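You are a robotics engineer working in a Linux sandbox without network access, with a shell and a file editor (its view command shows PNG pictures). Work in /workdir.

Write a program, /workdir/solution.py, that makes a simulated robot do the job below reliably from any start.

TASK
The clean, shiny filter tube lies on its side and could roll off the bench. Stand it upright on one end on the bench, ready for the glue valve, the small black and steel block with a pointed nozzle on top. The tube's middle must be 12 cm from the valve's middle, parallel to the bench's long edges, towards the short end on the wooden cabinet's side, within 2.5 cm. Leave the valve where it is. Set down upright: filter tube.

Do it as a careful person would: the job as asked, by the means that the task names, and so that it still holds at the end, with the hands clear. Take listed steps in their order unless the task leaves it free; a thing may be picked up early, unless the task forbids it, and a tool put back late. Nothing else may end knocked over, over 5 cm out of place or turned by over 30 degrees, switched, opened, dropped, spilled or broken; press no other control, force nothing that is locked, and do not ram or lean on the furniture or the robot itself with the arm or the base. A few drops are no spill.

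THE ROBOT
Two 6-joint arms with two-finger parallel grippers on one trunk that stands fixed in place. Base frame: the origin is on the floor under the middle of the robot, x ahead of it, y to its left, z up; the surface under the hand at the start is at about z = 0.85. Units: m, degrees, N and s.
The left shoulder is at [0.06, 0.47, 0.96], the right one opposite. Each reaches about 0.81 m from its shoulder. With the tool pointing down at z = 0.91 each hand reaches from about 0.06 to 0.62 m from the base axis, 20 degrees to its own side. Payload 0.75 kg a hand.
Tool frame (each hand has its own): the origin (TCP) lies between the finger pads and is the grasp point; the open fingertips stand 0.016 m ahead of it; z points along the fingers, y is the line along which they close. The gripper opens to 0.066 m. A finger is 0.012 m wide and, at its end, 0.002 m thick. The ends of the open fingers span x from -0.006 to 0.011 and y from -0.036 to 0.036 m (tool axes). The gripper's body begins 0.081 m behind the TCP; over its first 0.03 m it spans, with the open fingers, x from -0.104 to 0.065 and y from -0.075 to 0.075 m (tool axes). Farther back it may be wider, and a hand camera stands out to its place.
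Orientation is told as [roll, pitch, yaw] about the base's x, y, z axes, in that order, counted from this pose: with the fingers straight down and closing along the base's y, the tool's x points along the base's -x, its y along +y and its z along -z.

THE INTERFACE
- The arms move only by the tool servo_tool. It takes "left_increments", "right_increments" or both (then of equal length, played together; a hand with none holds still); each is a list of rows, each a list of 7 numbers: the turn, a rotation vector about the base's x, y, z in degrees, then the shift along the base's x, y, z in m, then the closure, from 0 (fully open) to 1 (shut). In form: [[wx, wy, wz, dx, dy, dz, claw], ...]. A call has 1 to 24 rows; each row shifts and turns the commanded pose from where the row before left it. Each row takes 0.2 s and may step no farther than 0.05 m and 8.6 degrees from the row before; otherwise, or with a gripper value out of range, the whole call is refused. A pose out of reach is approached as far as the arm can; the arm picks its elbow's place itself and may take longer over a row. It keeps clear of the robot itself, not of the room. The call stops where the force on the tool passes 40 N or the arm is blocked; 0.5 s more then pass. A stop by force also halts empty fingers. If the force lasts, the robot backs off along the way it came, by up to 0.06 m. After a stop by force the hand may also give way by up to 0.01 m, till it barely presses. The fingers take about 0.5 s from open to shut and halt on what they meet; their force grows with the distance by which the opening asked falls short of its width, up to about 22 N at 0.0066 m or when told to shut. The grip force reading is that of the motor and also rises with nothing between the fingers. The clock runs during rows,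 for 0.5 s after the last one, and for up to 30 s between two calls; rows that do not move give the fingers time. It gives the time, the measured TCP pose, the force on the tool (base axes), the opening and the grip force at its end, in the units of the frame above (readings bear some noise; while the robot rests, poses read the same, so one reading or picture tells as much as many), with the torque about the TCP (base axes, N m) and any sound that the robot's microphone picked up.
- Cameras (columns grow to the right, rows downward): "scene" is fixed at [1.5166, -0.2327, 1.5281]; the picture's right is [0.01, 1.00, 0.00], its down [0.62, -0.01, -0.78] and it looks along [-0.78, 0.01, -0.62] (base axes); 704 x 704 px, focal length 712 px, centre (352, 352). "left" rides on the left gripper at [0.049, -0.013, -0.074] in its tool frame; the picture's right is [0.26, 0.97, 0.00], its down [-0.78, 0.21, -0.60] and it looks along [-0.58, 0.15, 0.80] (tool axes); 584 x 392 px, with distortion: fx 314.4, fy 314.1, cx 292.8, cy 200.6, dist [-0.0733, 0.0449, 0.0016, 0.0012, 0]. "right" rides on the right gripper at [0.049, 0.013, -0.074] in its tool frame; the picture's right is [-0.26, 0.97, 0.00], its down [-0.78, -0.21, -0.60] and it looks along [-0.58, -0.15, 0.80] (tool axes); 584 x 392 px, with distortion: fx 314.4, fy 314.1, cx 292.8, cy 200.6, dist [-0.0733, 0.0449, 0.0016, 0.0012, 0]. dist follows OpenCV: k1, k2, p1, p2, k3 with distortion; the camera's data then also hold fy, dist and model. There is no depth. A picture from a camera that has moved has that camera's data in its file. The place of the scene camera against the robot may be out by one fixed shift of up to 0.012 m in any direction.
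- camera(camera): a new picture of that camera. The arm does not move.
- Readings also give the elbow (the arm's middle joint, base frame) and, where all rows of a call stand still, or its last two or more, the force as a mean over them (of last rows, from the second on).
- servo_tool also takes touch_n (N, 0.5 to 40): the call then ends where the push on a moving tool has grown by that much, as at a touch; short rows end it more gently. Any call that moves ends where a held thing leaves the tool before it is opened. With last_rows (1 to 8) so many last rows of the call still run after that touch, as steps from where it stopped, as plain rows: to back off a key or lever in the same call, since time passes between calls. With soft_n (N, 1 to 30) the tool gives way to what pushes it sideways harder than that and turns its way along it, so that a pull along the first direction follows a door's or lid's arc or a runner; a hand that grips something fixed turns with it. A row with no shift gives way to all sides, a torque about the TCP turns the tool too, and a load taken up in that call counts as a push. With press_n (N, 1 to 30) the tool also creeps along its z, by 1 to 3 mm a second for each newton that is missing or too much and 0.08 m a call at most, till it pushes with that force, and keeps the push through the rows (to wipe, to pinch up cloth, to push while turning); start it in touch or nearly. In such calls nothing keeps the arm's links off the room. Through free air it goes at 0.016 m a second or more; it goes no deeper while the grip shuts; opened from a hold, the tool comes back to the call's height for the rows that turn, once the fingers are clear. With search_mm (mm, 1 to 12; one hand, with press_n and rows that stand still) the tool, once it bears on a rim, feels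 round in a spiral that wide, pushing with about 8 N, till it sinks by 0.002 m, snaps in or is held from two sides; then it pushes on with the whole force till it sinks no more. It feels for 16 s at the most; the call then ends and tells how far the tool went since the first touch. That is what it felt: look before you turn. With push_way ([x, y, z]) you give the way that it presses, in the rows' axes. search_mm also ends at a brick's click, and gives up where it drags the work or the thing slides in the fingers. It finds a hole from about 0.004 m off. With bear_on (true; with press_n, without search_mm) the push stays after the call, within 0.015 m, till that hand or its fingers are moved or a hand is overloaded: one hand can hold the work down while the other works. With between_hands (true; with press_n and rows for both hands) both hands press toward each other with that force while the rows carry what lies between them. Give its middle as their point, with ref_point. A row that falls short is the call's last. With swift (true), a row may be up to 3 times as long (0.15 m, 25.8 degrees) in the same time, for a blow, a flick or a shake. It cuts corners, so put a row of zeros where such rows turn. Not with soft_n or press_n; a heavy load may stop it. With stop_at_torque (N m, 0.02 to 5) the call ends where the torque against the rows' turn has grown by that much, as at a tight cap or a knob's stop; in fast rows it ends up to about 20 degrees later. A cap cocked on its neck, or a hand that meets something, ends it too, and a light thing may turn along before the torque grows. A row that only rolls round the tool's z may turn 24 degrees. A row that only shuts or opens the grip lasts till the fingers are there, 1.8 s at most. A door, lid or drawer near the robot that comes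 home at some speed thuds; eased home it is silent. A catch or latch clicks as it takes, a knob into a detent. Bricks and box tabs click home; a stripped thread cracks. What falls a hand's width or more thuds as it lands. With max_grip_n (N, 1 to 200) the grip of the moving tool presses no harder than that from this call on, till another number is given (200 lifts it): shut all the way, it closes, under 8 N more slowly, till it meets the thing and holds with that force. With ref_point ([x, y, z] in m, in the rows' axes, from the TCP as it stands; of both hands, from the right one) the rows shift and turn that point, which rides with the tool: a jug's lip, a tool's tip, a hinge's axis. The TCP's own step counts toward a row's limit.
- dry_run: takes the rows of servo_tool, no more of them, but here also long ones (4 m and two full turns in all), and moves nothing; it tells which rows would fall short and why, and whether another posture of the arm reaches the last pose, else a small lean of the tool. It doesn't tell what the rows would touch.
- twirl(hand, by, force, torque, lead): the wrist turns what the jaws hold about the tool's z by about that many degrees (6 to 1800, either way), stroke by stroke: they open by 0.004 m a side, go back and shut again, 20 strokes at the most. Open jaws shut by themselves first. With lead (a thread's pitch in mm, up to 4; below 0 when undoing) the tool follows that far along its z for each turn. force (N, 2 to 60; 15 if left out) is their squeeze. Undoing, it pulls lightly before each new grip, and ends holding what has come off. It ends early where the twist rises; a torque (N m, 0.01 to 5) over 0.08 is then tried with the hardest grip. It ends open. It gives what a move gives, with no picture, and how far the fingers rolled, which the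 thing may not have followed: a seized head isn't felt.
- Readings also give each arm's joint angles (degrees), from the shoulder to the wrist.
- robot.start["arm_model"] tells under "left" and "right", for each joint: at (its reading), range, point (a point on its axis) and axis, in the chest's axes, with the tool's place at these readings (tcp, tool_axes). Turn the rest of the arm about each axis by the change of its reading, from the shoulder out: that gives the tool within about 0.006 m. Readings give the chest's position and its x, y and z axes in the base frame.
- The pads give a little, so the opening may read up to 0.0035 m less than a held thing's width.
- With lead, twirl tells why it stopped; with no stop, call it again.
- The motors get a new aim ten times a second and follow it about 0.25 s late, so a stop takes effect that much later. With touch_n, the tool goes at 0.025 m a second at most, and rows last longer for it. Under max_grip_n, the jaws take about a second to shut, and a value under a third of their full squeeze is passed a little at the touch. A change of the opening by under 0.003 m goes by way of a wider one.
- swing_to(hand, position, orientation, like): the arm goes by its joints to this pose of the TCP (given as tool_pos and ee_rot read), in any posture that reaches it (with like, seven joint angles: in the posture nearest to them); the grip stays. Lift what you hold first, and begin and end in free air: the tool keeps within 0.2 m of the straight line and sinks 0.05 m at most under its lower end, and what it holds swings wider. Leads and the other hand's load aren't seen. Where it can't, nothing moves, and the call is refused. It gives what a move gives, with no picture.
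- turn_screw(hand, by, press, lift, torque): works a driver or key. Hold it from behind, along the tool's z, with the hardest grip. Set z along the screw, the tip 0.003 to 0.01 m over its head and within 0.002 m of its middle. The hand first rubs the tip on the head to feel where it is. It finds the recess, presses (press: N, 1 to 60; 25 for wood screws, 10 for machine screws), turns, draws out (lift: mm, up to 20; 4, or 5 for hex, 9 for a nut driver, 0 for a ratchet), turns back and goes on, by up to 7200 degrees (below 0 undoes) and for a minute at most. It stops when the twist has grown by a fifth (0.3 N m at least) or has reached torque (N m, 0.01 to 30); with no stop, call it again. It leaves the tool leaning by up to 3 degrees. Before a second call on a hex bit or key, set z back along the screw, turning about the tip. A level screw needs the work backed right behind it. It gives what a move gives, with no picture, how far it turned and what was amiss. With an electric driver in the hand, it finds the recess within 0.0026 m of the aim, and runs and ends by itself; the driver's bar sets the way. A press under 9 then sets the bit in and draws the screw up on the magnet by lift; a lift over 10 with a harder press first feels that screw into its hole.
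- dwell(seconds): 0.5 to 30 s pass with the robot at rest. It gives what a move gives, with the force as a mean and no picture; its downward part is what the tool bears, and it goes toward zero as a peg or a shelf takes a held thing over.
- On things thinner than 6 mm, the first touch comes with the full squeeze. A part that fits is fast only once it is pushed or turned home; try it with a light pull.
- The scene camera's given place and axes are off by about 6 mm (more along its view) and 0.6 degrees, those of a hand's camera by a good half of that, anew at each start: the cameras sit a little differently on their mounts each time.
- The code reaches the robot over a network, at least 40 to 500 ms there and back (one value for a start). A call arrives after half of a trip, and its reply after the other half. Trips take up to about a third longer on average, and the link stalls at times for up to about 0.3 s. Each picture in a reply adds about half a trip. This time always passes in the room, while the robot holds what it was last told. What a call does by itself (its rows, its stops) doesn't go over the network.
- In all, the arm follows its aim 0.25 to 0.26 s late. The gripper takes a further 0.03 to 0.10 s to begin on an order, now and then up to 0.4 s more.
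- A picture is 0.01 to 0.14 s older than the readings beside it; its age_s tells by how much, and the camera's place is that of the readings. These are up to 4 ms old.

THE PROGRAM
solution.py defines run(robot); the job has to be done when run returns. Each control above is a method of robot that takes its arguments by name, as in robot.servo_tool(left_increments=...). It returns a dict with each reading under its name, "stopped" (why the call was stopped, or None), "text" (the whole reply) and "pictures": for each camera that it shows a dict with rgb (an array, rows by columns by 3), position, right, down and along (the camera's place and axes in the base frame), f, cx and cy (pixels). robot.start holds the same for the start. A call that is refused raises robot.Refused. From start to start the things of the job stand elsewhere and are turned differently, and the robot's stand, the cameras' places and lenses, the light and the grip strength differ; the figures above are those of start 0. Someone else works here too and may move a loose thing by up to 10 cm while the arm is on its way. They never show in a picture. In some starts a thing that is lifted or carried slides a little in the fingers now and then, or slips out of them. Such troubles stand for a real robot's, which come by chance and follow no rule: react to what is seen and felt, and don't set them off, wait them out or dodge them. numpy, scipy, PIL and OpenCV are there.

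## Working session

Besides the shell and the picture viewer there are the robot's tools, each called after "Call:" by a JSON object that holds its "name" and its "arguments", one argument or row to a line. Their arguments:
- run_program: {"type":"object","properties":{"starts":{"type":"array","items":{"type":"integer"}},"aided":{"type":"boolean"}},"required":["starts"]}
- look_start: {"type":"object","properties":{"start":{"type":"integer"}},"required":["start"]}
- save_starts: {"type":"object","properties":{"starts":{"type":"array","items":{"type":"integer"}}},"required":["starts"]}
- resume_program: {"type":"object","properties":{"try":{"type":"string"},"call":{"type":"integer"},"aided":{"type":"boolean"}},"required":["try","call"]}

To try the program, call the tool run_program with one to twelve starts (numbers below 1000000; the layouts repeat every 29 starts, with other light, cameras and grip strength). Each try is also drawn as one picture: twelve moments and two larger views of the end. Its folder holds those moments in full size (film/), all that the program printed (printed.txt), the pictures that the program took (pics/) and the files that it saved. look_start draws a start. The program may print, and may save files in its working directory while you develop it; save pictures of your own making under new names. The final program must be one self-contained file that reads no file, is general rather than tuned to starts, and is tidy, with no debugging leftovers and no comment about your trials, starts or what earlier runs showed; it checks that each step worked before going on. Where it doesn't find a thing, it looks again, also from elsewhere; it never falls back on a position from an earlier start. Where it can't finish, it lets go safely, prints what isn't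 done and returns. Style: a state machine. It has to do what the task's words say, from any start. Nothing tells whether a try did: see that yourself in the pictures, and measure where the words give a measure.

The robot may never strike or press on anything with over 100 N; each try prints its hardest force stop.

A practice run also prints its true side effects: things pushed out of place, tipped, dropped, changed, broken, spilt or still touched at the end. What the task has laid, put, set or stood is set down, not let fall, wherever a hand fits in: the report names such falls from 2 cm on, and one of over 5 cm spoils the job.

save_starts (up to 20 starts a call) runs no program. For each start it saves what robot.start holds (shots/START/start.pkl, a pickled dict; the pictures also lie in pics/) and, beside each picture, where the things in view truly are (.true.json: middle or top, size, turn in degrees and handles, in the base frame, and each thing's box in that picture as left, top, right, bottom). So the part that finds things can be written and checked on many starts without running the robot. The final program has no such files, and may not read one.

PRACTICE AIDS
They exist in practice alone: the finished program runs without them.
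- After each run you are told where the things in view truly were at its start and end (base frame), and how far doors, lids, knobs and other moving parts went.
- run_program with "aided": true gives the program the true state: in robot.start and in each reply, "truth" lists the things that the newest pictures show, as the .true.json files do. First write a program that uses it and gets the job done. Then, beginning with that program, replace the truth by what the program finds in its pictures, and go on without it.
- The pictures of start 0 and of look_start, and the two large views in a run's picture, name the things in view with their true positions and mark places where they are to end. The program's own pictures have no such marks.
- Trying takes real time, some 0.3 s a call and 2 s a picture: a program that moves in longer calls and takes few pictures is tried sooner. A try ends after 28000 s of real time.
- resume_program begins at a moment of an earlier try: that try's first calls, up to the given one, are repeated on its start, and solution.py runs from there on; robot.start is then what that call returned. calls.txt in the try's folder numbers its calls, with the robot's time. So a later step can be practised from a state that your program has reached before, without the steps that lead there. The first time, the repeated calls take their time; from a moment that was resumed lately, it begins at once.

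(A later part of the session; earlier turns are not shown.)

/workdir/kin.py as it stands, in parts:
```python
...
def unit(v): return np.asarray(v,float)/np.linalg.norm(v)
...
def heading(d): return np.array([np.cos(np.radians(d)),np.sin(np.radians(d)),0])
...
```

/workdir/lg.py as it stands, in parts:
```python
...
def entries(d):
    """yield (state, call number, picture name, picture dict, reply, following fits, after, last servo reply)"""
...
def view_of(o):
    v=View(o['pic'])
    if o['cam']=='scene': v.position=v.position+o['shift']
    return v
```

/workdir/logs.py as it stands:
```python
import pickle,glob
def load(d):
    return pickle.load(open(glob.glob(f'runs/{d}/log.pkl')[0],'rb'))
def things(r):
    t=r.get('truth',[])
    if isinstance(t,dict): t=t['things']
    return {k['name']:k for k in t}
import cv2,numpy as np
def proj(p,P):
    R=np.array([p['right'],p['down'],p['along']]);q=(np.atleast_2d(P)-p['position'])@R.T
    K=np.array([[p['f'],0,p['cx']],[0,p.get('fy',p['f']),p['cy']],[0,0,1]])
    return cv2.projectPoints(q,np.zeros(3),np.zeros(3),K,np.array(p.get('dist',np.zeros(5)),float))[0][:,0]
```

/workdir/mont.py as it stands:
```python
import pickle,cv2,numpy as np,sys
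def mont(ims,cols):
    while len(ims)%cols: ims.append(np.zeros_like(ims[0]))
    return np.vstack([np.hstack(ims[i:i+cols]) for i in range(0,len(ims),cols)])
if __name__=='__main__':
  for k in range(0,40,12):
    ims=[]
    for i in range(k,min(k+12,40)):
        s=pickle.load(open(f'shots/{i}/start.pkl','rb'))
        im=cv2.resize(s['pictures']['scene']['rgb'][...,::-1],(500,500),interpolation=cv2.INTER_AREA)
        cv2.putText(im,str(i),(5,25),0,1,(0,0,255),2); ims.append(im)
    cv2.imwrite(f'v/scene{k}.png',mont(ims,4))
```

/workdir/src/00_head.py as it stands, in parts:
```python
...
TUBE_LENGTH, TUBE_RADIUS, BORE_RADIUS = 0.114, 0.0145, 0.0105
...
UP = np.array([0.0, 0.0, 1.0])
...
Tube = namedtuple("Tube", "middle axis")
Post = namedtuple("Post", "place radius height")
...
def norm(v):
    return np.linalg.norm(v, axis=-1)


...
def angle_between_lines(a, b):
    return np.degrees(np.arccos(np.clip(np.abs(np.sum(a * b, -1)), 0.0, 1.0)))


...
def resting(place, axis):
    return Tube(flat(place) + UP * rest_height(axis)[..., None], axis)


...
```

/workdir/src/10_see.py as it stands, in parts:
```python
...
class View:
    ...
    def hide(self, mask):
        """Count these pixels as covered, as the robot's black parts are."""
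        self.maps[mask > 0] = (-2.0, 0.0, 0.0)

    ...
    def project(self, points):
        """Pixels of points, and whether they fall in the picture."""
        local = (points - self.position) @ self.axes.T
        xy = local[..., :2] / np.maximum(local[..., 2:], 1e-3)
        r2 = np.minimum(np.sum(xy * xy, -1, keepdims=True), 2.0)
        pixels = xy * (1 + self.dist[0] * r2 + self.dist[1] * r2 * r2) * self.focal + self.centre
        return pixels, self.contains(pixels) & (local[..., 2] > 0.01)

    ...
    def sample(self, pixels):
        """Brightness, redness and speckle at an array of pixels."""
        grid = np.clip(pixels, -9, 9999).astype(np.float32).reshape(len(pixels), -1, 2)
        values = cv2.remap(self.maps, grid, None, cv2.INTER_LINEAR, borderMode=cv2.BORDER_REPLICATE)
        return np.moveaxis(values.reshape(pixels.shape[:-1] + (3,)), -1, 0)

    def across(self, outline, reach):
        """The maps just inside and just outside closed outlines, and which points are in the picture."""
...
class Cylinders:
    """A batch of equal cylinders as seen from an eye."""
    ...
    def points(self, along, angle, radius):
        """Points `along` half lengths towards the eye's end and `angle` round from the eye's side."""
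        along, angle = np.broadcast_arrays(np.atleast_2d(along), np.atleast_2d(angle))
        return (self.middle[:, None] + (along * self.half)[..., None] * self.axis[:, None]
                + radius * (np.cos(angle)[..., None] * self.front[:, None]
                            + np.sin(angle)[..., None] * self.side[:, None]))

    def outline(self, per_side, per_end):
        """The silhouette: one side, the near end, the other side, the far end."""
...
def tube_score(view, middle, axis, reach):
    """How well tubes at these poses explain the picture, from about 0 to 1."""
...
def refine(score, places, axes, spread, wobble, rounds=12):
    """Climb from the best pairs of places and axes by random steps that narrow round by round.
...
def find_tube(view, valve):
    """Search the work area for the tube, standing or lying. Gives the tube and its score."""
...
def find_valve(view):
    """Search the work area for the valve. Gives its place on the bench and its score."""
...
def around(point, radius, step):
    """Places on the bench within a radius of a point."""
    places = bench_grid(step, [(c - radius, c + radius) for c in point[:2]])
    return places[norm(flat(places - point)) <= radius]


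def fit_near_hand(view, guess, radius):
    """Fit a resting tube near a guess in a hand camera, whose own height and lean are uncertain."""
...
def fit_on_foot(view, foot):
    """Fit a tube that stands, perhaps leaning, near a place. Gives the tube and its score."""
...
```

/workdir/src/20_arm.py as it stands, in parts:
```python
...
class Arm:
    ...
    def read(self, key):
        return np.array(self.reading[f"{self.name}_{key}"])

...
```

```bash
cd /workdir; cat src/40_job.py; cat dev.py tw_hand.py t13.py lg.py show.py
```

```text
# ---------------------------------------------------------------- the job

TUBE_SURE, VALVE_SURE = 0.5, 0.65
AIM_TOLERANCE, DONE_TOLERANCE, LEAN_TOLERANCE = 0.009, 0.017, 6.0
MAX_APPROACHES, MAX_MISHAPS, MAX_CORRECTIONS = 30, 8, 5

State = enum.Enum("State", "SURVEY SEARCH PLAN APPROACH ALIGN GRIP CARRY SET_DOWN INSPECT RELEASE "
                           "RECOVER GIVE_UP END")


def same_tube(a, b, distance, degrees):
    return norm(flat(a.middle - b.middle)) < distance and angle_between_lines(a.axis, b.axis) < degrees


class Job:
    """The state machine: each state is the method of its name and returns the next state.

    Places are kept in the frame of the arms' readings; `shift` brings the scene camera into it.
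    """

    def __init__(self, robot):
        self.robot = robot
        self.arms = [Arm(robot, name) for name in ("left", "right")]
        self.shift = np.zeros(3)
        self.eye = self.valve = self.cabinet = self.long_edge = self.tube = self.way = None
        self.approaches = self.mishaps = self.corrections = 0
        self.trouble = ""

    def run(self):
        state = State.SURVEY
        while state is not State.END:
            try:
                state = getattr(self, state.name.lower())()
            except (Mishap, self.robot.Refused) as mishap:
                self.trouble = str(mishap)
                self.mishaps += 1
                state = State.RECOVER if self.mishaps < MAX_MISHAPS else State.GIVE_UP

    # What is known of the bench

    def look_at_scene(self):
        view = View(self.robot.camera(camera="scene")["pictures"]["scene"])
        view.position += self.shift
        self.eye = view.position
        if self.long_edge is None:
            self.long_edge = find_long_edge(view)
        if self.cabinet is None:
            self.cabinet = find_cabinet(view)
        self.note_valve(view)
        return view

    def note_valve(self, view):
        place, score = find_valve(view)
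        if score > VALVE_SURE and (self.valve is None or norm(place - self.valve.place) < 0.15):
            self.valve = Post(place, 0.03, VALVE_HEIGHT)

    def look_for_tube(self):
        view = self.look_at_scene()
        return find_tube(view, self.valve)

    def calibrate(self, by_arm, by_scene):
        """Move the scene camera's frame so that it sees a place where the arm has it."""
        change = flat(by_arm - by_scene)
        if norm(self.shift + change) < 0.08:
            self.shift += change
            self.valve = self.valve._replace(place=self.valve.place + change)

    def goal(self):
        side = np.sign((self.cabinet.mean(0) - self.valve.place) @ self.long_edge)
        return resting(self.valve.place + side * GOAL_DISTANCE * self.long_edge, UP)

    def miss(self, tube):
        return norm(flat(tube.middle - self.goal().middle))

    def planner(self):
        return Planner(self.arms, self.valve, self.goal(), self.cabinet, self.eye)

    def posts(self):
        """What an empty hand has to keep clear of."""
        posts = [] if self.valve is None else [self.valve]
        if self.tube is not None and is_standing(self.tube):
            posts.append(Post(self.tube.middle, 0.02, TUBE_LENGTH))
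        return posts

    # Moves that several states share

    def park(self, arms):
        for arm in arms:
            if norm(arm.pose.point - arm.home.point) > 0.04:
                arm.travel(arm.home, self.posts())

    def let_go(self, arm):
        """Open the fingers, by halves so that the tube can settle, and draw the hand off it."""
        if arm.closure > 0:
            arm.set_fingers(0.45)
            arm.set_fingers(0.0)
        if arm.pose.point[2] < BENCH_Z + 0.15:
            start = arm.pose
            arm.move(shifted(start, 0.025 * UP), or_above=True)
            arm.move(shifted(backed_off(start, FAR_LOOK), 0.015 * UP), 0.012, or_above=True)

    def look_by_hand(self, radius):
        """The tube as the working hand's camera sees it, or None."""
        tube, score = fit_near_hand(self.way.arm.look(), self.tube, radius)
        if score < TUBE_SURE - 0.1:
            return None
        return Tube(tube.middle, UP if is_standing(tube) else unit(flat(tube.axis)))

    def aim_at(self, tube):
        """Keep the planned grip, but on the tube as last seen. Gives the hand's pose for it."""
        self.tube = tube
        self.way = self.way._replace(tube=Tube(tube.middle, tube.axis * np.sign(tube.axis @ self.way.tube.axis)))
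        return hand_pose(self.way)

    # States

    def survey(self):
        """Find tube, valve and cabinet in the scene camera, and see whether the job is done."""
        tube, score = self.look_for_tube()
        if score < TUBE_SURE or self.valve is None or self.cabinet is None:
            return State.SEARCH
        self.tube = tube
        if not is_standing(tube) or self.miss(tube) > DONE_TOLERANCE:
            return State.PLAN
        self.park(self.arms)
        print(f"Done: the filter tube stands {self.miss(tube) * 1000:.0f} mm from its place beside the valve.")
        return State.END

    def search(self):
        """Clear the scene camera's sight; if that does not help, look over the bench with the hands."""
        if any(norm(arm.pose.point - arm.home.point) > 0.04 for arm in self.arms):
            self.park(self.arms)
            return State.SURVEY
        sightings = [self.look_for_tube()]
        for arm in self.arms:
            for aside in (0.5, 0.15):
                place = np.array([0.31, aside * arm.linkage.shoulder[1], BENCH_Z + 0.2])
                arm.travel(Pose(place, turn("y", -22) @ TOOL_DOWN), self.posts())
                view = arm.look()
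                self.note_valve(view)
                sightings.append(find_tube(view, self.valve))
            self.park([arm])
        tube, score = max(sightings, key=lambda sighting: sighting[1])
        found = {"filter tube": score > TUBE_SURE - 0.1, "glue valve": self.valve is not None,
                 "cabinet": self.cabinet is not None}
        if not all(found.values()):
            raise Mishap("not found: " + ", ".join(name for name in found if not found[name]))
        self.tube = tube
        return State.PLAN

    def plan(self):
        """Choose the arm and its grip, and move the other arm out of the way."""
        self.approaches += 1
        if self.approaches > MAX_APPROACHES:
            self.trouble = "the tube could not be gripped and placed in many attempts"
            return State.GIVE_UP
        way = self.planner().grip(self.tube)
        if way.cost == np.inf:
            raise Mishap("the tube or its place is out of reach")
        self.way = way
        self.park(arm for arm in self.arms if arm is not way.arm)
        return State.APPROACH

    def approach(self):
        """Look at the tube from a hand's length off, and match the two cameras on it."""
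        lookout = backed_off(hand_pose(self.way), FAR_LOOK)
        self.way.arm.travel(lookout, self.posts())
        self.way.arm.move(lookout)
        tube = self.look_by_hand(0.13)
        if tube is None:
            return State.SURVEY
        in_scene, score = self.look_for_tube()
        if score > TUBE_SURE and same_tube(tube, in_scene, 0.06, 12):
            self.calibrate(tube.middle, in_scene.middle)
        as_planned = same_tube(tube, self.tube, 0.02, 8)
        self.aim_at(tube)
        return State.ALIGN if as_planned else State.PLAN

    def align(self):
        """Come close and look again; go on only if the tube has kept still."""
        arm = self.way.arm
        arm.move(backed_off(hand_pose(self.way), NEAR_LOOK))
        tube = self.look_by_hand(0.05)
        if tube is not None and same_tube(tube, self.tube, 0.016, 7):
            self.aim_at(tube)
            return State.GRIP
        arm.move(backed_off(hand_pose(self.way), FAR_LOOK))
        self.tube = tube or self.tube
        return State.PLAN

    def grip(self):
        """Bring the fingers round the tube, down to the bench if it lies, and shut them."""
        arm, pose = self.way.arm, hand_pose(self.way)
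        if is_standing(self.tube):
            arm.move(pose, 0.004)
        else:
            arm.move(shifted(pose, 0.018 * UP), 0.004)
            arm.touch_down(0.045)
        arm.set_fingers(1.0)
        self.corrections = 0
        return State.CARRY

    def carry(self):
        """Take the tube, low over the bench, to just above where it is to be left."""
        arm, hold = self.way.arm, self.way.hold
        way = self.planner().destination(arm, hold, carried(arm.pose, hold).middle)
        if way.cost == np.inf:
            raise Mishap("no place for the tube is in reach")
        self.way = way
        above = shifted(hand_pose(way), 0.022 * UP)
        arm.travel(above, [self.valve], hold)
        arm.move(above, 0.004, or_above=True)
        return State.SET_DOWN

    def set_down(self):
        """Lower the tube till the bench bears it."""
        self.way.arm.touch_down(0.09)
        self.tube = self.way.tube
        return State.INSPECT if is_standing(self.tube) else State.RELEASE

    def inspect(self):
        """Check place and lean of the tube while it is still held; set it down anew if they are off."""
        arm, hold = self.way.arm, self.way.hold
        expected = carried(arm.pose, hold)
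        tube, score = fit_on_foot(self.look_at_scene(), expected.middle)
        if score < TUBE_SURE + 0.08:
            return State.RELEASE
        foot = resting(tube.middle - tube.axis * tube.axis[2] * TUBE_LENGTH / 2, UP)
        slack = 1.0 + 0.2 * self.corrections
        upright = angle_between_lines(tube.axis, UP) < LEAN_TOLERANCE
        if upright and self.miss(foot) < slack * AIM_TOLERANCE or self.corrections == MAX_CORRECTIONS:
            return State.RELEASE
        self.corrections += 1
        pose = arm.pose
        axis = hold.axis if upright else pose.axes.T @ tube.axis * -np.sign(tube.axis[2])
        overhang = pose.point[2] - tube.middle[2] - GRIP_DEPTH * axis[2]
        hold = Tube(GRIP_DEPTH * UP + max(overhang, GRIP_OFFSET) * axis, axis)
        self.way = self.way._replace(hold=hold)
        self.calibrate(carried(pose, hold).middle, (foot if upright else tube).middle)
        return State.CARRY

    def release(self):
        """Let go and clear the bench for a look at the result."""
        self.let_go(self.way.arm)
        self.park(self.arms)
        return State.SURVEY

    def recover(self):
        """After a mishap, go on with a tube that is still held; else start afresh."""
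        if any(arm.holds_tube for arm in self.arms):
            return State.CARRY
        for arm in self.arms:
            self.let_go(arm)
        return State.SURVEY

    def give_up(self):
        """Put down what is held, draw the hands back and say what is left undone."""
        for arm in self.arms:
            if arm.holds_tube:
                with contextlib.suppress(Mishap, self.robot.Refused):
                    arm.touch_down(0.2)
            with contextlib.suppress(Mishap, self.robot.Refused):
                self.let_go(arm)
                self.park([arm])
        print(f"Not done: the filter tube is not known to stand at its place beside the valve ({self.trouble}).")
        return State.END


def run(robot):
    Job(robot).run()


# ---- practice-only logging
import pickle, time as _time
_run = run
def run(robot):
    log = []
    class Spy:
        start = robot.start
        Refused = robot.Refused
        def __getattr__(s, name):
            def call(**kw):
                r = getattr(robot, name)(**kw)
                keep = {k: v for k, v in r.items() if k not in ('text', 'truth', 'pictures')}
                t = r.get('truth', [])
                t = t.get('things', []) if isinstance(t, dict) else t
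                keep['truth'] = [k for k in t if k['name'] in ('filter screen', 'glue valve')]
                keep['pictures'] = {c: {**p, 'rgb': cv2.imencode('.png', p['rgb'])[1]} for c, p in r.get('pictures', {}).items()}
                log.append(('call', name, kw, keep))
                return r
            return call
    job = Job(Spy())
    trace = []
    def wrap(name):
        f = getattr(job, name)
        def g():
            trace.append(name[:4]); t0 = _time.process_time()
            log.append(('state', name))
            try:
                return f()
            except Exception as e:
                trace.append('!' + str(e)[:90]); log.append(('mishap', str(e)))
                raise
            finally:
                w = job.way
                log.append(('after', name, dict(cpu=_time.process_time() - t0, shift=job.shift.copy(), tube=job.tube and tuple(job.tube), valve=job.valve and job.valve.place,
                    way=w and (w.cost, w.arm.name, tuple(w.hold), tuple(w.tube), w.approach))))
        setattr(job, name, g)
    for s in State:
        if s is not State.END: wrap(s.name.lower())
    def spy(name):
        f = globals()[name]
        def g(*a):
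            r = f(*a); log.append(('fit', name, tuple(r[0]) if isinstance(r[0], Tube) else r[0], r[1])); return r
        globals()[name] = g
    for n in ('find_tube', 'find_valve', 'fit_near_hand', 'fit_on_foot'): spy(n)
    if 'TWEAK' in globals(): TWEAK(job)
    try:
        job.run()
    finally:
        print(' '.join(trace))
        pickle.dump(log, open('log.pkl', 'wb'))


def TWEAK(job):
    for name in ('carry', 'set_down'):
        def g(f=getattr(job, name)):
            job.way.arm.look()
            return f()
        setattr(job, name, g)
from lg import *
import sys
ims=[]
for d in sys.argv[1:]:
    for o in entries(d):
        T=o['truth'].get('filter screen',{})
        if o['state']=='inspect':
            v=view_of(o);f=[f for f in o['fits'] if f[0]=='fit_on_foot'][0];t=Tube(*f[1])
            im=crop(draw(v,o['pic']['rgb'],t,None,4),v.project(t.middle)[0]*4,584,392)
        elif o['cam']!='scene' and o['state'] not in('approach','align'): im=o['pic']['rgb'][...,::-1].copy()
        else: continue
        cv2.putText(im,'%s #%d t%s'%(d,o['n'],T.get('tilt')),(3,18),0,.6,(0,255,255),2);ims.append(im)
cv2.imwrite('v/i.png',cv2.resize(mont(ims,3),None,fx=.9,fy=.9))
from viz import *
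def entries(d):
    """yield (state, call number, picture name, picture dict, reply, following fits, after, last servo reply)"""
    L=pickle.load(open(f'runs/{d}/log.pkl','rb'));st=None;n=0;out=[];shift=np.zeros(3);last=None
    for e in L:
        if e[0]=='state': st=e[1];cur=[]
        elif e[0]=='call':
            n+=1
            if e[1]=='servo_tool': last=e[3]
            for c,p in e[3]['pictures'].items():
                p=dict(p);p['rgb']=cv2.imdecode(p['rgb'],1)
                out.append(dict(state=st,n=n,cam=c,pic=p,truth={k['name']:k for k in e[3]['truth']},fits=[],shift=shift,last=last));cur.append(out[-1])
        elif e[0]=='fit' and out: out[-1]['fits'].append(e[1:])
        elif e[0]=='after':
            shift=e[2]['shift']
            for o in cur: o['after']=e[2]
    return out
def view_of(o):
    v=View(o['pic'])
    if o['cam']=='scene': v.position=v.position+o['shift']
    return v
import sys,pickle,glob,numpy as np
np.set_printoptions(precision=3,suppress=True,linewidth=220)
def mm(v): return '(%s)'%' '.join('%.0f'%(1000*x) for x in v)
def tb(t):
    if t is None: return None
    m,a=t
    return mm(m-[0,0,.85])+(' lean%.0f'%np.degrees(np.arccos(min(1,abs(a[2])))) if abs(a[2])>.7 else ' yaw%.0f tilt%.0f'%((np.degrees(np.arctan2(a[1],a[0]))+90)%180-90,np.degrees(np.arcsin(a[2]*np.sign(a[0])))))
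def truth(r):
    T={k['name']:k for k in r.get('truth',[])}
    f=T.get('filter screen')
    return '' if not f else 'T'+mm(np.array(f['centre'])-[0,0,.85])+' y%.0f t%s'%((f['yaw']+180)%180-90,f.get('tilt'))
def show(d,verbose):
    L=pickle.load(open(glob.glob(f'runs/{d}/log.pkl')[0],'rb'));last={};line=[];n=0
    for e in L:
        if e[0]=='state': line=[e[1].upper()];steps=[]
        elif e[0]=='call':
            n+=1
            _,name,kw,r=e
            if name=='servo_tool':
                h='left' if 'left_increments' in kw else 'right';rows=np.array(kw[h+'_increments']);last=r;lh=h
                p=np.array(r[h+'_tool_pos'])-[0,0,.85]
                if len(rows)==1 and abs(rows[0,5]+.004)<1e-9: 
                    steps.append('%.1f/%.0f'%(p[2]*1000,r[h+'_wrist_force'][2]))
                elif verbose: line.append('\n    #%d t%.1f %s n%d d%s c%.1f -> %s w%.1f F%s %s'%(n,r['t'],h[0],len(rows),mm(rows[:,3:6].sum(0)),rows[-1,6],mm(p),r[h+'_gripper_width']*1000,np.round(r[h+'_wrist_force']),truth(r)))
                if r['stopped']: line.append('STOP '+r['stopped'])
                line+= ['KEY '+k for k in r if 'reach' in k]
            elif r['truth']: line.append(truth(r))
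        elif e[0]=='fit': line.append('%s %s %.2f;'%(e[1][-5:],tb(e[2]) if isinstance(e[2],tuple) else None if e[2] is None else mm(e[2][:2]),e[3]))
        elif e[0]=='mishap': line.append('!!'+e[1])
        elif e[0]=='after':
            a=e[2]
            if e[1] in('plan','carry') and a['way']:
                c,arm,hold,tube,app=a['way'];line.append('%s c%.1f th%.0f %s az%.0f'%(arm,c,np.degrees(np.arccos(hold[1][2])),tb(tube),np.degrees(np.arctan2(app[1],app[0]))))
            if e[1] in('approach','inspect'): line.append('shift'+mm(a['shift'][:2]))
            if steps: line.append(' '.join(steps))
            if last and e[1] in('grip','carry','set_down','release'): line.append('| #%d t%.0f p%s w%.1f %s'%(n,last['t'],mm(np.array(last[lh+'_tool_pos'])-[0,0,.85]),last[lh+'_gripper_width']*1000,truth(last)))
            print(' ',*line)
if __name__=='__main__':
    for d in sys.argv[1:]:
        if d=='-v': continue
        for f in sorted(glob.glob(f'runs/{d}')):
            print(f);show(f[5:],'-v' in sys.argv)
```

```bash
cd /workdir; sed -i "s/if o\['state'\]=='inspect':/if o['state']=='inspect' and o['cam']=='scene':/" t13.py; python t13.py 008_start9 008_start5; python show.py 008_start9 -v
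```

```text
runs/008_start9
  SURVEY T(443 170 14) y0 t90 valve (511 -167) 0.79; _tube (449 170 14) yaw-1 tilt0 0.72;
  PLAN 
    #2 t4.5 r n14 d(-43 -283 9) c0.0 -> (234 -368 223) w66.1 F[9. 7. 7.] T(443 170 14) y0 t90 left c0.5 th52 (449 170 14) yaw-1 tilt0 az-180
  APPROACH 
    #3 t8.0 l n14 d(-74 -111 -108) c0.0 -> (349 172 73) w66.1 F[  8. -15.  -3.] T(514 239 15) y58 t90 T(514 239 15) y58 t90 _hand (547 256 -4) yaw60 tilt-1 0.73; T(514 239 15) y58 t90 valve (511 -167) 0.79; _tube (522 237 14) yaw58 tilt0 0.80; shift(25 19)
  PLAN left c2.5 th60 (547 256 -4) yaw60 tilt-0 az-180
  APPROACH 
    #6 t12.7 l n10 d(154 6 -2) c0.0 -> (502 178 74) w66.1 F[-18.  19.  -2.] T(514 239 15) y58 t90 T(514 239 15) y58 t90 _hand (517 258 0) yaw60 tilt2 0.88; T(514 239 15) y58 t90 valve (536 -149) 0.79; _tube (548 256 14) yaw57 tilt0 0.78; shift(-6 21)
  PLAN left c1.8 th60 (517 258 0) yaw60 tilt0 az-180
  APPROACH 
    #9 t16.0 l n3 d(-30 3 0) c0.0 -> (473 182 58) w66.1 F[ 13. -12.  -5.] T(514 239 15) y58 t90 
    #10 t16.9 l n1 d(-1 -2 17) c0.0 -> (472 181 71) w66.1 F[ 8. -7. -6.] T(514 239 15) y58 t90 T(514 239 15) y58 t90 _hand (518 259 2) yaw61 tilt2 0.85; T(514 239 15) y58 t90 valve (505 -146) 0.79; _tube (516 258 14) yaw58 tilt0 0.79; shift(-4 23)
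  ALIGN 
    #13 t20.0 l n2 d(18 30 -25) c0.0 -> (488 207 50) w66.1 F[ 18. -17.  -2.] T(514 239 15) y58 t90 T(514 239 15) y58 t90 _hand (518 257 3) yaw61 tilt2 0.89;
  GRIP 
    #15 t21.6 l n2 d(21 32 -25) c0.0 -> (508 238 34) w66.1 F[ 13. -11.   0.] T(514 239 15) y58 t90 
    #16 t22.5 l n1 d(1 1 -9) c0.0 -> (509 238 33) w66.1 F[ 1. -1.  2.] T(514 239 15) y58 t90 
    #17 t23.4 l n1 d(-1 1 -8) c0.0 -> (508 241 28) w66.1 F[-10.   7.   2.] T(514 239 15) y58 t90 
    #23 t28.8 l n1 d(0 0 13) c0.0 -> (510 240 19) w66.0 F[-5.  3. -1.] T(514 239 15) y58 t90 
    #24 t30.1 l n2 d(0 0 0) c1.0 -> (508 241 19) w27.8 F[-6.  5.  1.] T(510 241 15) y58 t90 26.1/5 22.5/5 19.0/7 18.8/10 18.5/15 | #24 t30 p(508 241 19) w27.8 T(510 241 15) y58 t90
  CARRY 
    #26 t31.5 l n2 d(0 -0 40) c1.0 -> (506 245 39) w27.8 F[-0.  1. -9.] T(508 246 35) y58 t90 
    #27 t32.4 l n1 d(2 -4 20) c1.0 -> (510 242 56) w27.7 F[-1.  0. -9.] T(511 243 53) y58 t90 
    #28 t37.1 l n20 d(-3 -263 43) c1.0 -> (510 -24 125) w27.7 F[ 4. -1.  6.] T(511 -27 120) y-32 t4 
    #29 t38.1 l n1 d(-4 4 0) c1.0 -> (504 -22 122) w27.7 F[-9.  7.  2.] T(504 -25 118) y-36 t4 left c0.7 th60 (507 -25 57) lean0 az-88 | #29 t38 p(504 -22 122) w27.7 T(504 -25 118) y-36 t4
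  SET_DOWN 
    #51 t57.3 l n1 d(0 0 18) c1.0 -> (507 -21 61) w27.7 F[ 6. -4.  3.] T(506 -23 57) y-36 t2 119.9/5 116.2/5 112.9/6 106.9/5 103.6/4 100.9/6 97.0/5 92.8/5 85.8/4 84.5/4 80.2/4 77.5/5 72.9/6 68.7/5 64.5/6 62.6/6 62.7/8 62.6/8 62.3/10 62.0/12 | #51 t57 p(507 -21 61) w27.7 T(506 -23 57) y-36 t2
  INSPECT T(506 -23 57) y-36 t2 valve (507 -145) 0.79; _foot (509 -3 57) lean1 0.59; shift(-7 -1)
  CARRY 
    #54 t59.5 l n2 d(-0 -0 41) c1.0 -> (504 -18 67) w27.7 F[-1.  0. -9.] T(504 -21 63) y-36 t1 
    #55 t60.6 l n2 d(2 -3 36) c1.0 -> (508 -22 105) w27.7 F[ 0.  1. -9.] T(509 -25 101) y-35 t2 
    #56 t62.1 l n4 d(-5 -22 -6) c1.0 -> (504 -44 112) w27.7 F[ 17. -12.  -2.] T(504 -47 108) y-26 t6 left c0.5 th60 (504 -48 57) lean0 az-79 | #56 t62 p(504 -44 112) w27.7 T(504 -47 108) y-26 t6
  SET_DOWN 
    #79 t82.3 l n1 d(0 0 18) c1.0 -> (503 -45 63) w27.7 F[-2.  1.  0.] T(503 -47 58) y-25 t7 113.1/1 112.8/1 112.3/2 109.5/2 106.2/3 105.7/4 104.9/5 102.5/6 98.2/6 94.9/4 89.7/5 86.8/5 81.6/4 78.4/6 75.0/4 70.5/5 66.8/5 63.0/4 62.9/7 62.7/8 62.7/10 | #79 t82 p(503 -45 63) w27.7 T(503 -47 58) y-25 t7
  INSPECT T(503 -47 58) y-25 t7 valve (504 -168) 0.79; _foot (476 -10 59) lean14 0.54; shift(-7 -1)
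  RELEASE 
    #81 t84.2 l n2 d(0 0 0) c0.5 -> (502 -45 62) w36.8 F[-2.  2.  2.] T(506 -50 57) y-25 t2 
    #82 t85.5 l n2 d(0 0 0) c0.0 -> (501 -45 61) w65.5 F[ 5. -3.  1.] T(508 -50 57) y-25 t0 
    #83 t86.4 l n1 d(0 0 25) c0.0 -> (500 -42 57) w65.5 F[-0.  1. -8.] T(508 -50 57) y-25 t0 
    #84 t87.3 l n1 d(2 -3 29) c0.0 -> (502 -47 88) w65.5 F[-2. -0. -9.] T(508 -50 57) y-25 t0 
    #85 t88.8 l n4 d(-17 72 55) c0.0 -> (489 22 158) w65.5 F[ 18. -13.  -2.] T(508 -50 57) y-25 t0 
    #86 t94.2 l n24 d(-193 228 59) c0.0 -> (299 248 237) w65.5 F[12. -7.  5.] T(508 -50 57) y-25 t0 
    #87 t96.1 l n6 d(-62 120 3) c0.0 -> (236 371 244) w65.5 F[10. -7.  6.] T(508 -50 57) y-25 t0 
    #88 t97.0 l n1 d(-2 -1 0) c0.0 -> (232 371 243) w65.5 F[ 9. -4.  9.] T(508 -50 57) y-25 t0 | #88 t97 p(232 371 243) w65.5 T(508 -50 57) y-25 t0
  SURVEY T(508 -50 57) y-25 t0 valve (505 -168) 0.79; _tube (508 -53 57) lean0 0.73;
```

View /workdir/v/i.png

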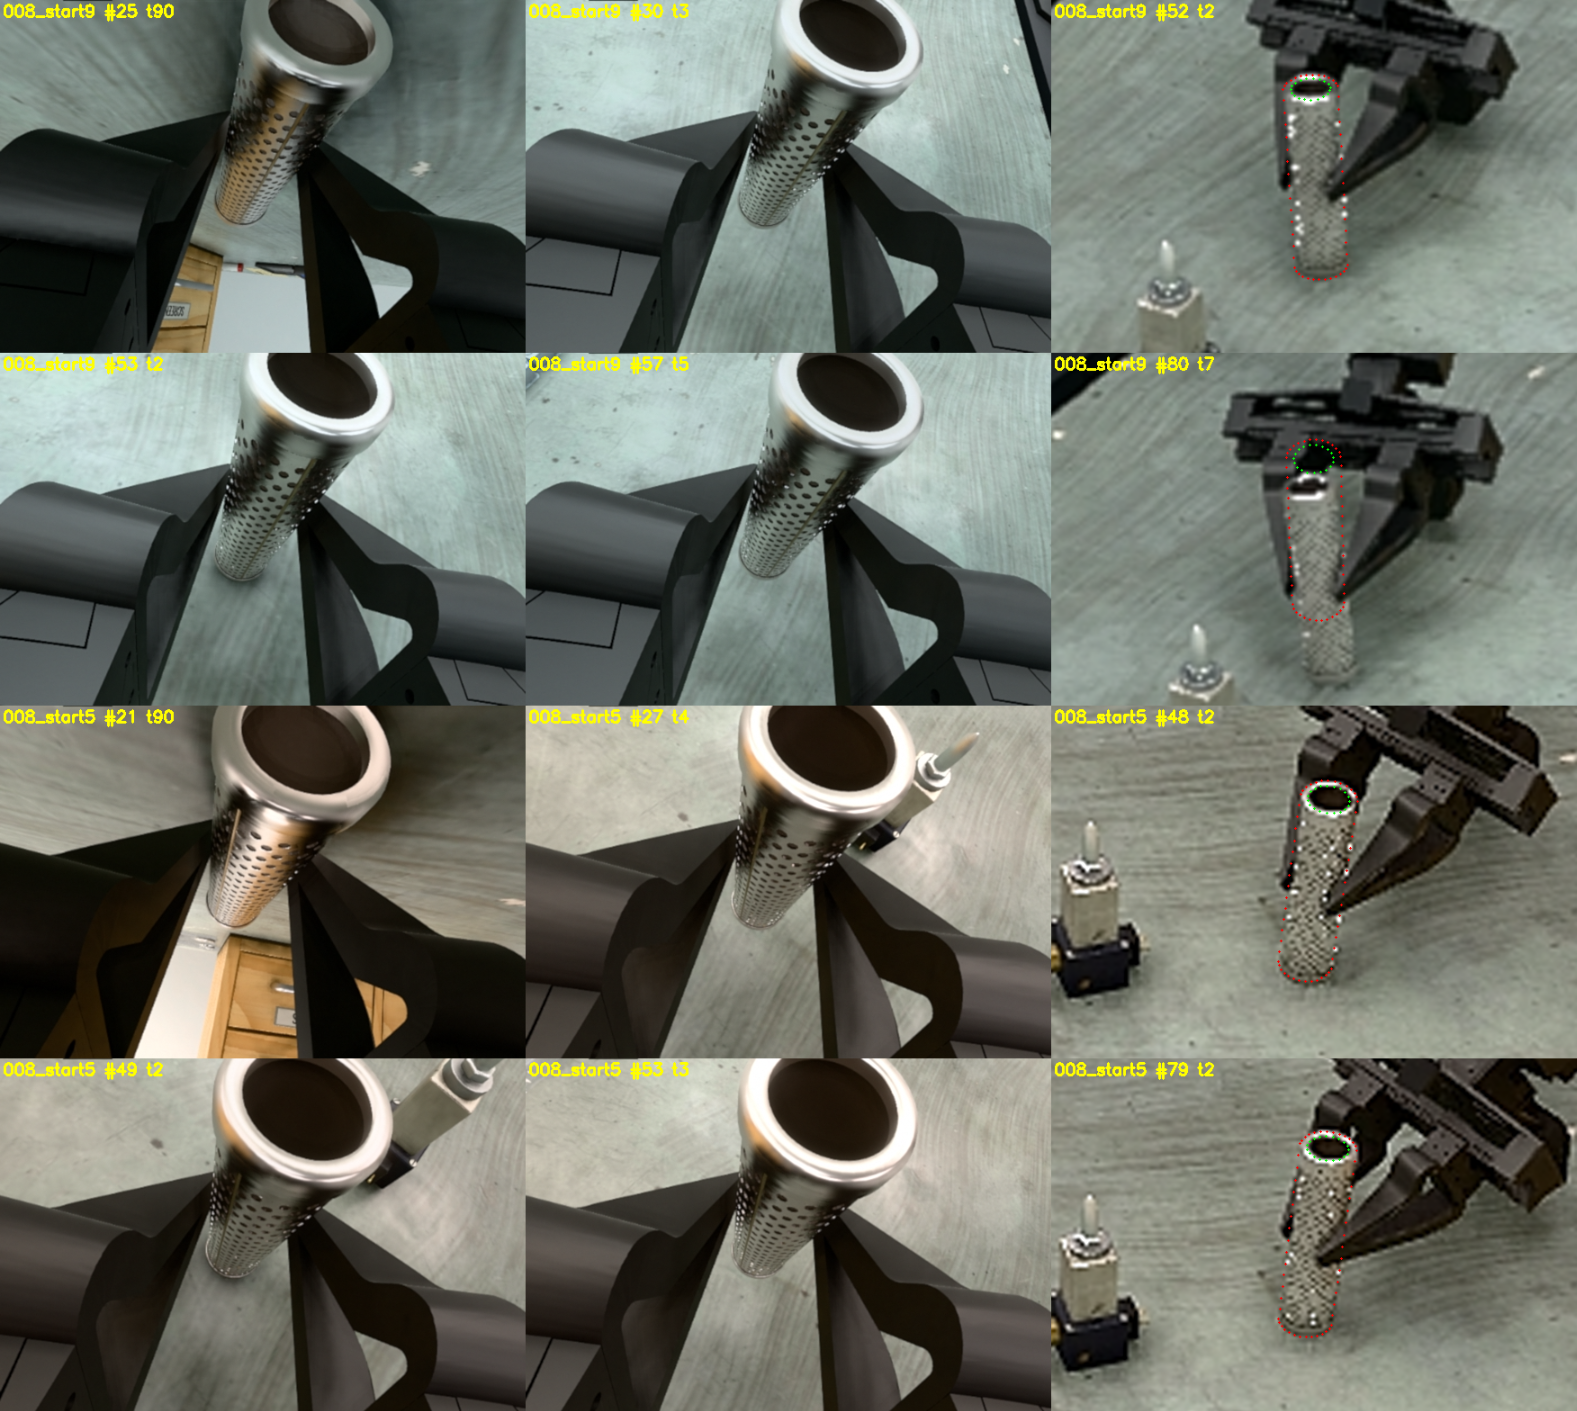

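```bash
cd /workdir; cat viz.py t11.py; cat > t14.py <<'E'
from lg import *
import sys,glob,time
def parts(view,t,reach=.2):
    middle,axis=t.middle[None],t.axis[None]
    shape = Cylinders(middle, axis, TUBE_LENGTH, TUBE_RADIUS, view.position)
    inner, outer, seen = view.across(shape.outline(10, 6), reach * TUBE_RADIUS)
    edge = 0.55 * np.tanh((inner[1] - outer[1]) / 0.05) + 0.45 * np.tanh(inner[2] - outer[2])
    edge = np.where(seen & (outer[0] > -1.2), edge, 0.15).mean(1)
    pixels, seen = view.project(shape.points(np.tile(np.linspace(-0.8, 0.7, 7), 2),np.repeat([-0.4, 0.4], 7) * shape.tangent, TUBE_RADIUS))
    light, _, speckle = view.sample(pixels)
    skin = np.where(seen & (light > -1.0), np.tanh(speckle - 0.6), 0.0).mean(1)
    rim = shape.points(1.0, np.linspace(0, 2 * np.pi, 16, endpoint=False), BORE_RADIUS)
    inner, outer, seen = view.across(rim, min(reach ** 1.7, 0.3) * TUBE_RADIUS)
    bore = np.where(seen, np.tanh((outer[0] - inner[0]) / 1.2), 0.0).mean(1)
    return np.round([edge[0],skin[0],bore[0],shape.facing[0]],2)
for o in entries('008_start9'):
    if o['state']=='inspect' and o['cam']=='scene':
        v=view_of(o);v.hide(v.wood);print(v.position)
        f=[f for f in o['fits'] if f[0]=='fit_on_foot'][0];t=Tube(*f[1]);print(t,f[2],parts(v,t))
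        c=np.array(o['truth']['filter screen']['centre'])+o['shift']
        def score(place, axis, reach): return tube_score(v, resting(place, axis).middle, axis, reach)
        axes = unit(np.array([[x, y, 1.0] for x in (-0.12, 0, 0.12) for y in (-0.12, 0, 0.12)]))
        p,a,s=refine(score,around(c,.012,.003),axes,(0.002,0.002,0),(.05,.05,0),14);t=resting(p,a);print(t,s,parts(v,t))
E
python t14.py
```

```text
import glob,time,json,pickle,cv2,numpy as np
from mont import mont
from logs import *
exec(''.join(open(f).read() for f in sorted(glob.glob('src/*.py'))))
np.set_printoptions(precision=3,suppress=True,linewidth=200)
def draw(view,rgb,tube=None,valve=None,k=1):
    im=cv2.resize(rgb[...,::-1],None,fx=k,fy=k,interpolation=cv2.INTER_CUBIC)
    def pl(P,c):
        for u,v in view.project(P[0])[0]:
            if abs(u)<1e4 and abs(v)<1e4: cv2.circle(im,(int((u+.5)*k),int((v+.5)*k)),1,c,-1)
    if tube is not None:
        s=Cylinders(tube.middle[None],tube.axis[None],TUBE_LENGTH,TUBE_RADIUS,view.position)
        pl(s.outline(14,14),(0,0,255));pl(s.points(1.0,np.linspace(0,6.28,20),BORE_RADIUS),(0,255,0))
    if valve is not None:
        s=Cylinders(flat(valve)[None]+UP*(BENCH_Z+VALVE_BASE_HEIGHT/2),UP[None],VALVE_BASE_HEIGHT,VALVE_BASE_RADIUS,view.position)
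        pl(s.outline(5,10),(0,255,255));pl(s.points(np.array([5.3]),0.,0.),(255,0,255))
    return im
def crop(im,c,w,h):
    im=cv2.copyMakeBorder(im,h,h,w,w,0);u,v=np.clip(c,0,[im.shape[1]-2*w,im.shape[0]-2*h]).astype(int)+[w,h]
    return im[v-h//2:v+h//2,u-w//2:u+w//2].copy()
from lg import *
import sys
ims=[]
for d in sys.argv[1:]:
  for dd in sorted(glob.glob('runs/'+d)):
    for o in entries(dd[5:]):
        if o['state']!='inspect' or o['cam']!='scene': continue
        v=view_of(o);f=[f for f in o['fits'] if f[0]=='fit_on_foot'][0];t=Tube(*f[1])
        im=draw(v,o['pic']['rgb'],t,None,3)
        im=crop(im,v.project(t.middle)[0]*3,400,400)
        cv2.putText(im,'%s #%d %.2f L%.0f/%s'%(dd[5:],o['n'],f[2],angle_between_lines(t.axis,UP),o['truth'].get('filter screen',{}).get('tilt')),(3,18),0,.55,(0,255,255),2);ims.append(im)
cv2.imwrite('v/i.png',mont(ims[:20],5))
[ 1.356 -1.332  1.942]
Tube(middle=array([ 0.509, -0.003,  0.907]), axis=array([-0.008, -0.016,  1.   ])) 0.5906577038693267 [0.41 0.7  0.54 0.53]
Tube(middle=array([ 0.509, -0.003,  0.907]), axis=array([-0.009, -0.015,  1.   ])) 0.5911262915808602 [0.41 0.7  0.54 0.53]
[ 1.353 -1.356  1.942]
Tube(middle=array([ 0.476, -0.01 ,  0.909]), axis=array([ 0.145, -0.202,  0.969])) 0.5448810035909486 [0.25 0.71 0.63 0.72]
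Tube(middle=array([ 0.504, -0.052,  0.908]), axis=array([-0.094,  0.048,  0.994])) 0.5312134149715805 [0.39 0.65 0.49 0.45]
```

```bash
cd /workdir; cat t12.py; ls runs; cat > b1.py <<'E'
from lg import *
import sys,glob,multiprocessing as mp
def one(dd):
    out=[]
    for o in entries(dd[5:]):
        T=o['truth'].get('filter screen');V=o['truth'].get('glue valve')
        if not T: continue
        for f in o['fits']:
            c=np.array(T['centre'])
            if f[0]=='fit_on_foot' and V and 'foot' in sys.argv:
                v=view_of(o);vp,_=find_valve(v)
                t,s=fit_on_foot(v,c+o['shift']+[.01,-.015,0])
                e=(t.middle-vp)-(c-V['centre'])
                out.append(('foot',dd[5:],o['n'],s,norm(e[:2])*1000,angle_between_lines(t.axis,UP),T['tilt']))
            if f[0]=='find_tube' and V and 'scene' in sys.argv and o['cam']=='scene':
                v=view_of(o);vp,vs=find_valve(v)
                t,s=find_tube(v,Post(vp,.03,.1))
                e=(t.middle-vp)-(c-V['centre'])
                a=UP if T['tilt']<45 else heading(np.float64(T['yaw']-90))
                out.append(('scene',dd[5:],o['n'],s,norm(e[:2])*1000,angle_between_lines(t.axis,a),0))
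            if f[0]=='fit_near_hand' and 'hand' in sys.argv:
                v=view_of(o);old=Tube(*f[1])
                if f[2]<.4: continue
                t,s=fit_near_hand(v,old._replace(middle=old.middle+[.01,.01,0]),.05)
                out.append(('hand',dd[5:],o['n'],s,norm((t.middle-old.middle)[:2])*1000,angle_between_lines(t.axis,old.axis),0))
    return out
if __name__=='__main__':
    cv2.setNumThreads(1)
    R=sum(mp.Pool().map(one,[d for d in sorted(glob.glob('runs/0*')) if glob.glob(d+'/log.pkl') and d[5:8]>='006']),[])
    for k in('foot','scene','hand'):
        r=[x for x in R if x[0]==k]
        if not r: continue
        A=np.array([x[3:] for x in r],float);le=A[:,2]-A[:,3]
        print(k,len(r),'score',np.percentile(A[:,0],[0,10,50]),'err',np.percentile(A[:,1],[50,90,100]),'lean err',np.percentile(le,[0,10,50,90,100]))
        for x in r:
            if x[4]>9 or abs(x[5]-x[6])>5 or x[3]<.56: print('   ',x[1:3],np.round(x[3:],2))
E
nproc; export OMP_NUM_THREADS=1; time python b1.py foot scene hand
```

```text
from lg import *
import sys
# re-run the scene finders on logged pictures
for dd in sorted(glob.glob('runs/'+sys.argv[1])):
    out=[]
    for o in entries(dd[5:]):
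        if o['cam']!='scene' or o['state'] not in('inspect','survey'): continue
        v=view_of(o);T=o['truth']
        val,sv=find_valve(v)
        if sv>.65: valve=Post(val,.03,.1)
        if o['state']=='inspect': t,s=fit_on_foot(v,o['after']['tube'][0])
        else: t,s=find_tube(v,valve)
        e=-1
        if len(T)==2: e=1000*norm(flat((t.middle-valve.place)-(np.array(T['filter screen']['centre'])-T['glue valve']['centre'])))
        out.append('%s v%.2f t%.2f e%.0f L%.0f/%s'%(o['state'][0],sv,s,e,angle_between_lines(t.axis,UP),T.get('filter screen',{}).get('tilt')))
    print(dd[5:],' | '.join(out))
003_start1
004_start0
004_start15
004_start27
004_start3
004_start4
004_start8
005_start0
005_start4
006_start0
006_start4
007_start1
007_start10
007_start17
007_start2
007_start27
007_start28
007_start3
007_start8
008_start11
008_start12
008_start13
008_start14
008_start15
008_start16
008_start18
008_start19
008_start5
008_start6
008_start7
008_start9
2
foot 40 score [0.545 0.651 0.715] err [  3.758  10.927 240.36 ] lean err [-176.705 -173.796    0.016    2.487    7.451]
    ('006_start4', 72) [ 0.77 12.29  1.68  1.  ]
    ('007_start28', 82) [  0.71 240.36   6.9    6.  ]
    ('007_start8', 54) [  0.69   2.37   2.36 179.  ]
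    ('007_start8', 123) [  0.73   1.23   4.1  178.  ]
    ('007_start8', 194) [  0.66   0.44   2.97 178.  ]
    ('007_start8', 258) [  0.74   1.56   1.29 178.  ]
    ('007_start8', 279) [  0.65   3.84   2.22 176.  ]
    ('008_start18', 59) [ 0.71 12.44  2.06  0.  ]
    ('008_start18', 84) [ 0.7  10.78  1.97  1.  ]
    ('008_start9', 80) [ 0.55 48.5  14.45  7.  ]
scene 99 score [0.394 0.655 0.835] err [ 4.071  7.644 11.733] lean err [ 0.     0.005  0.329  1.966 16.039]
    ('007_start8', 14) [0.4  4.07 2.98 0.  ]
    ('007_start8', 19) [ 0.4   4.04 16.04  0.  ]
    ('007_start8', 22) [0.39 4.07 2.56 0.  ]
    ('008_start15', 60) [0.72 3.64 6.77 0.  ]
    ('008_start18', 1) [0.84 9.62 0.01 0.  ]
    ('008_start18', 93) [ 0.8  11.73  0.    0.  ]
    ('008_start6', 1) [0.89 9.67 0.12 0.  ]
    ('008_start6', 5) [0.89 9.65 0.1  0.  ]
    ('008_start6', 8) [0.89 9.4  0.03 0.  ]
hand 100 score [0.408 0.678 0.807] err [ 0.195  1.735 18.109] lean err [0.007 0.035 0.096 0.413 2.236]
    ('006_start4', 7) [0.55 0.25 0.08 0.  ]
    ('007_start8', 13) [0.44 2.89 0.4  0.  ]
    ('007_start8', 18) [0.44 1.38 0.33 0.  ]
    ('008_start14', 42) [0.41 0.35 0.28 0.  ]
    ('008_start15', 51) [ 0.6  18.11  2.19  0.  ]
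    ('008_start19', 7) [0.55 0.14 0.08 0.  ]
real	0m49.863s
user	1m35.539s
sys	0m1.106s
```

```bash
cd /workdir; cp -r src src_v1; sed -i "s/angle_between_lines(t.axis,UP),T\['tilt'\]))/angle_between_lines(t.axis,UP),min(T['tilt'],180-T['tilt'])))/; s/a=UP if T\['tilt'\]<45/a=UP if abs(T['tilt']-90)>45/" b1.py
python - <<'E'
s=open('src/10_see.py').read()
s=s.replace("""    bore = np.where(seen, np.tanh((outer[0] - inner[0]) / 1.2), 0.0).mean(1)
    return 0.7 * edge + 0.3 * skin + 0.5 * np.clip(shape.facing * 1.5, 0, 1) * (bore - 0.3)""","""    bore = np.where(seen, np.tanh((np.maximum(outer[0], -1.0) - np.maximum(inner[0], -1.0)) / 0.8), 0.0).mean(1)
    return 0.7 * edge + 0.3 * skin + 0.5 * np.clip(shape.facing * 1.5, 0, 1) * (bore - 0.3)""")
open('src/10_see.py','w').write(s)
E
export OMP_NUM_THREADS=1; time python b1.py foot scene hand
```

```text
foot 40 score [0.569 0.67  0.717] err [  3.561   6.591 240.321] lean err [-3.153 -1.868  0.269  2.995  5.187]
    ('006_start4', 72) [ 0.81 12.22  1.7   1.  ]
    ('007_start28', 82) [  0.72 240.32   6.39   6.  ]
    ('008_start16', 44) [0.7  2.59 6.19 1.  ]
    ('008_start18', 59) [0.7  9.17 4.83 0.  ]
scene 99 score [0.417 0.654 0.809] err [ 3.91   7.43  11.402] lean err [0.    0.002 0.5   2.025 6.993]
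    ('007_start8', 14) [0.43 4.48 3.9  0.  ]
    ('007_start8', 19) [0.42 4.06 3.38 0.  ]
    ('007_start8', 22) [0.42 4.77 3.64 0.  ]
    ('008_start15', 57) [0.47 4.33 0.65 0.  ]
    ('008_start15', 60) [0.57 3.67 6.99 0.  ]
    ('008_start18', 1) [0.85 9.81 0.07 0.  ]
    ('008_start18', 93) [ 0.81 11.4   0.    0.  ]
    ('008_start6', 1) [0.9  9.66 0.25 0.  ]
    ('008_start6', 5) [0.9  9.49 0.11 0.  ]
    ('008_start6', 8) [0.89 9.66 0.2  0.  ]
hand 100 score [0.283 0.617 0.738] err [ 5.523 10.946 19.568] lean err [0.083 0.455 1.419 3.47  5.392]
    ('006_start4', 7) [0.55 0.02 0.13 0.  ]
    ('006_start4', 10) [ 0.8  10.07  3.31  0.  ]
    ('006_start4', 45) [ 0.7  10.33  3.68  0.  ]
    ('006_start4', 48) [0.73 9.43 3.46 0.  ]
    ('007_start17', 7) [ 0.66 12.52  1.62  0.  ]
    ('007_start27', 4) [ 0.72 10.22  2.75  0.  ]
    ('007_start28', 45) [ 0.81 10.47  2.88  0.  ]
    ('007_start3', 10) [0.74 9.26 1.82 0.  ]
    ('007_start8', 13) [0.47 7.2  2.23 0.  ]
    ('007_start8', 18) [ 0.28 19.57  5.39  0.  ]
    ('007_start8', 24) [0.62 9.35 3.53 0.  ]
    ('007_start8', 85) [ 0.68 13.08  3.61  0.  ]
    ('007_start8', 88) [ 0.69 10.76  3.43  0.  ]
    ('007_start8', 154) [ 0.67 13.68  3.73  0.  ]
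    ('007_start8', 157) [ 0.69 10.9   3.66  0.  ]
    ('007_start8', 225) [ 0.69 12.49  3.22  0.  ]
    ('008_start11', 47) [ 0.73 12.45  2.82  0.  ]
    ('008_start12', 7) [ 0.73 13.42  4.07  0.  ]
    ('008_start12', 12) [ 0.7  11.61  4.19  0.  ]
    ('008_start12', 33) [ 0.71 11.38  3.62  0.  ]
    ('008_start14', 42) [0.41 0.51 0.4  0.  ]
    ('008_start15', 51) [ 0.6  18.04  2.19  0.  ]
    ('008_start18', 4) [ 0.62 10.04  0.88  0.  ]
    ('008_start18', 17) [ 0.73 10.69  1.74  0.  ]
    ('008_start19', 7) [0.55 0.14 0.08 0.  ]
    ('008_start19', 11) [ 0.73 10.65  3.46  0.  ]
    ('008_start19', 14) [0.73 9.34 3.11 0.  ]
    ('008_start6', 4) [0.61 9.53 2.17 0.  ]
    ('008_start6', 7) [0.62 9.97 2.25 0.  ]
real	0m51.268s
user	1m38.987s
sys	0m1.029s
```

```bash
cd /workdir; cp src_v1/10_see.py src/10_see.py
python - <<'E'
s=open('src/10_see.py').read()
s=s.replace("""    bore = np.where(seen, np.tanh((outer[0] - inner[0]) / 1.2), 0.0).mean(1)""","""    bore = np.where(seen & (outer[0] > -1.0), np.tanh((outer[0] - inner[0]) / 1.2), 0.0).mean(1)""")
open('src/10_see.py','w').write(s)
E
export OMP_NUM_THREADS=1; time python b1.py foot scene hand
```

```text
foot 40 score [0.529 0.662 0.72 ] err [  3.581   6.909 240.445] lean err [-2.878 -1.49   0.495  2.486  4.607]
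    ('006_start4', 72) [ 0.77 12.21  1.62  1.  ]
    ('007_start28', 82) [  0.71 240.45   7.02   6.  ]
    ('008_start9', 80) [0.53 1.51 6.08 7.  ]
scene 99 score [0.395 0.654 0.835] err [ 3.977  7.572 11.735] lean err [ 0.     0.005  0.391  1.961 15.951]
    ('007_start8', 14) [0.4  4.2  2.86 0.  ]
    ('007_start8', 19) [ 0.4   4.04 15.95  0.  ]
    ('007_start8', 22) [0.39 3.98 2.22 0.  ]
    ('008_start15', 60) [0.72 3.65 6.87 0.  ]
    ('008_start18', 1) [0.84 9.57 0.01 0.  ]
    ('008_start18', 93) [ 0.8  11.74  0.    0.  ]
    ('008_start6', 1) [0.89 9.79 0.09 0.  ]
    ('008_start6', 5) [0.89 9.62 0.   0.  ]
    ('008_start6', 8) [0.89 9.62 0.2  0.  ]
hand 100 score [0.374 0.666 0.783] err [ 0.664  6.346 17.864] lean err [0.022 0.067 0.22  2.099 3.127]
    ('006_start4', 7) [0.55 0.42 0.34 0.  ]
    ('007_start8', 13) [0.44 0.81 0.15 0.  ]
    ('007_start8', 18) [ 0.37 12.62  3.13  0.  ]
    ('007_start8', 21) [ 0.67 11.46  3.09  0.  ]
    ('008_start12', 7) [ 0.79 10.23  2.62  0.  ]
    ('008_start14', 42) [0.41 0.11 0.72 0.  ]
    ('008_start15', 51) [ 0.6  17.86  1.57  0.  ]
    ('008_start19', 7) [0.55 0.14 0.08 0.  ]
real	0m49.436s
user	1m35.193s
sys	0m1.004s
```

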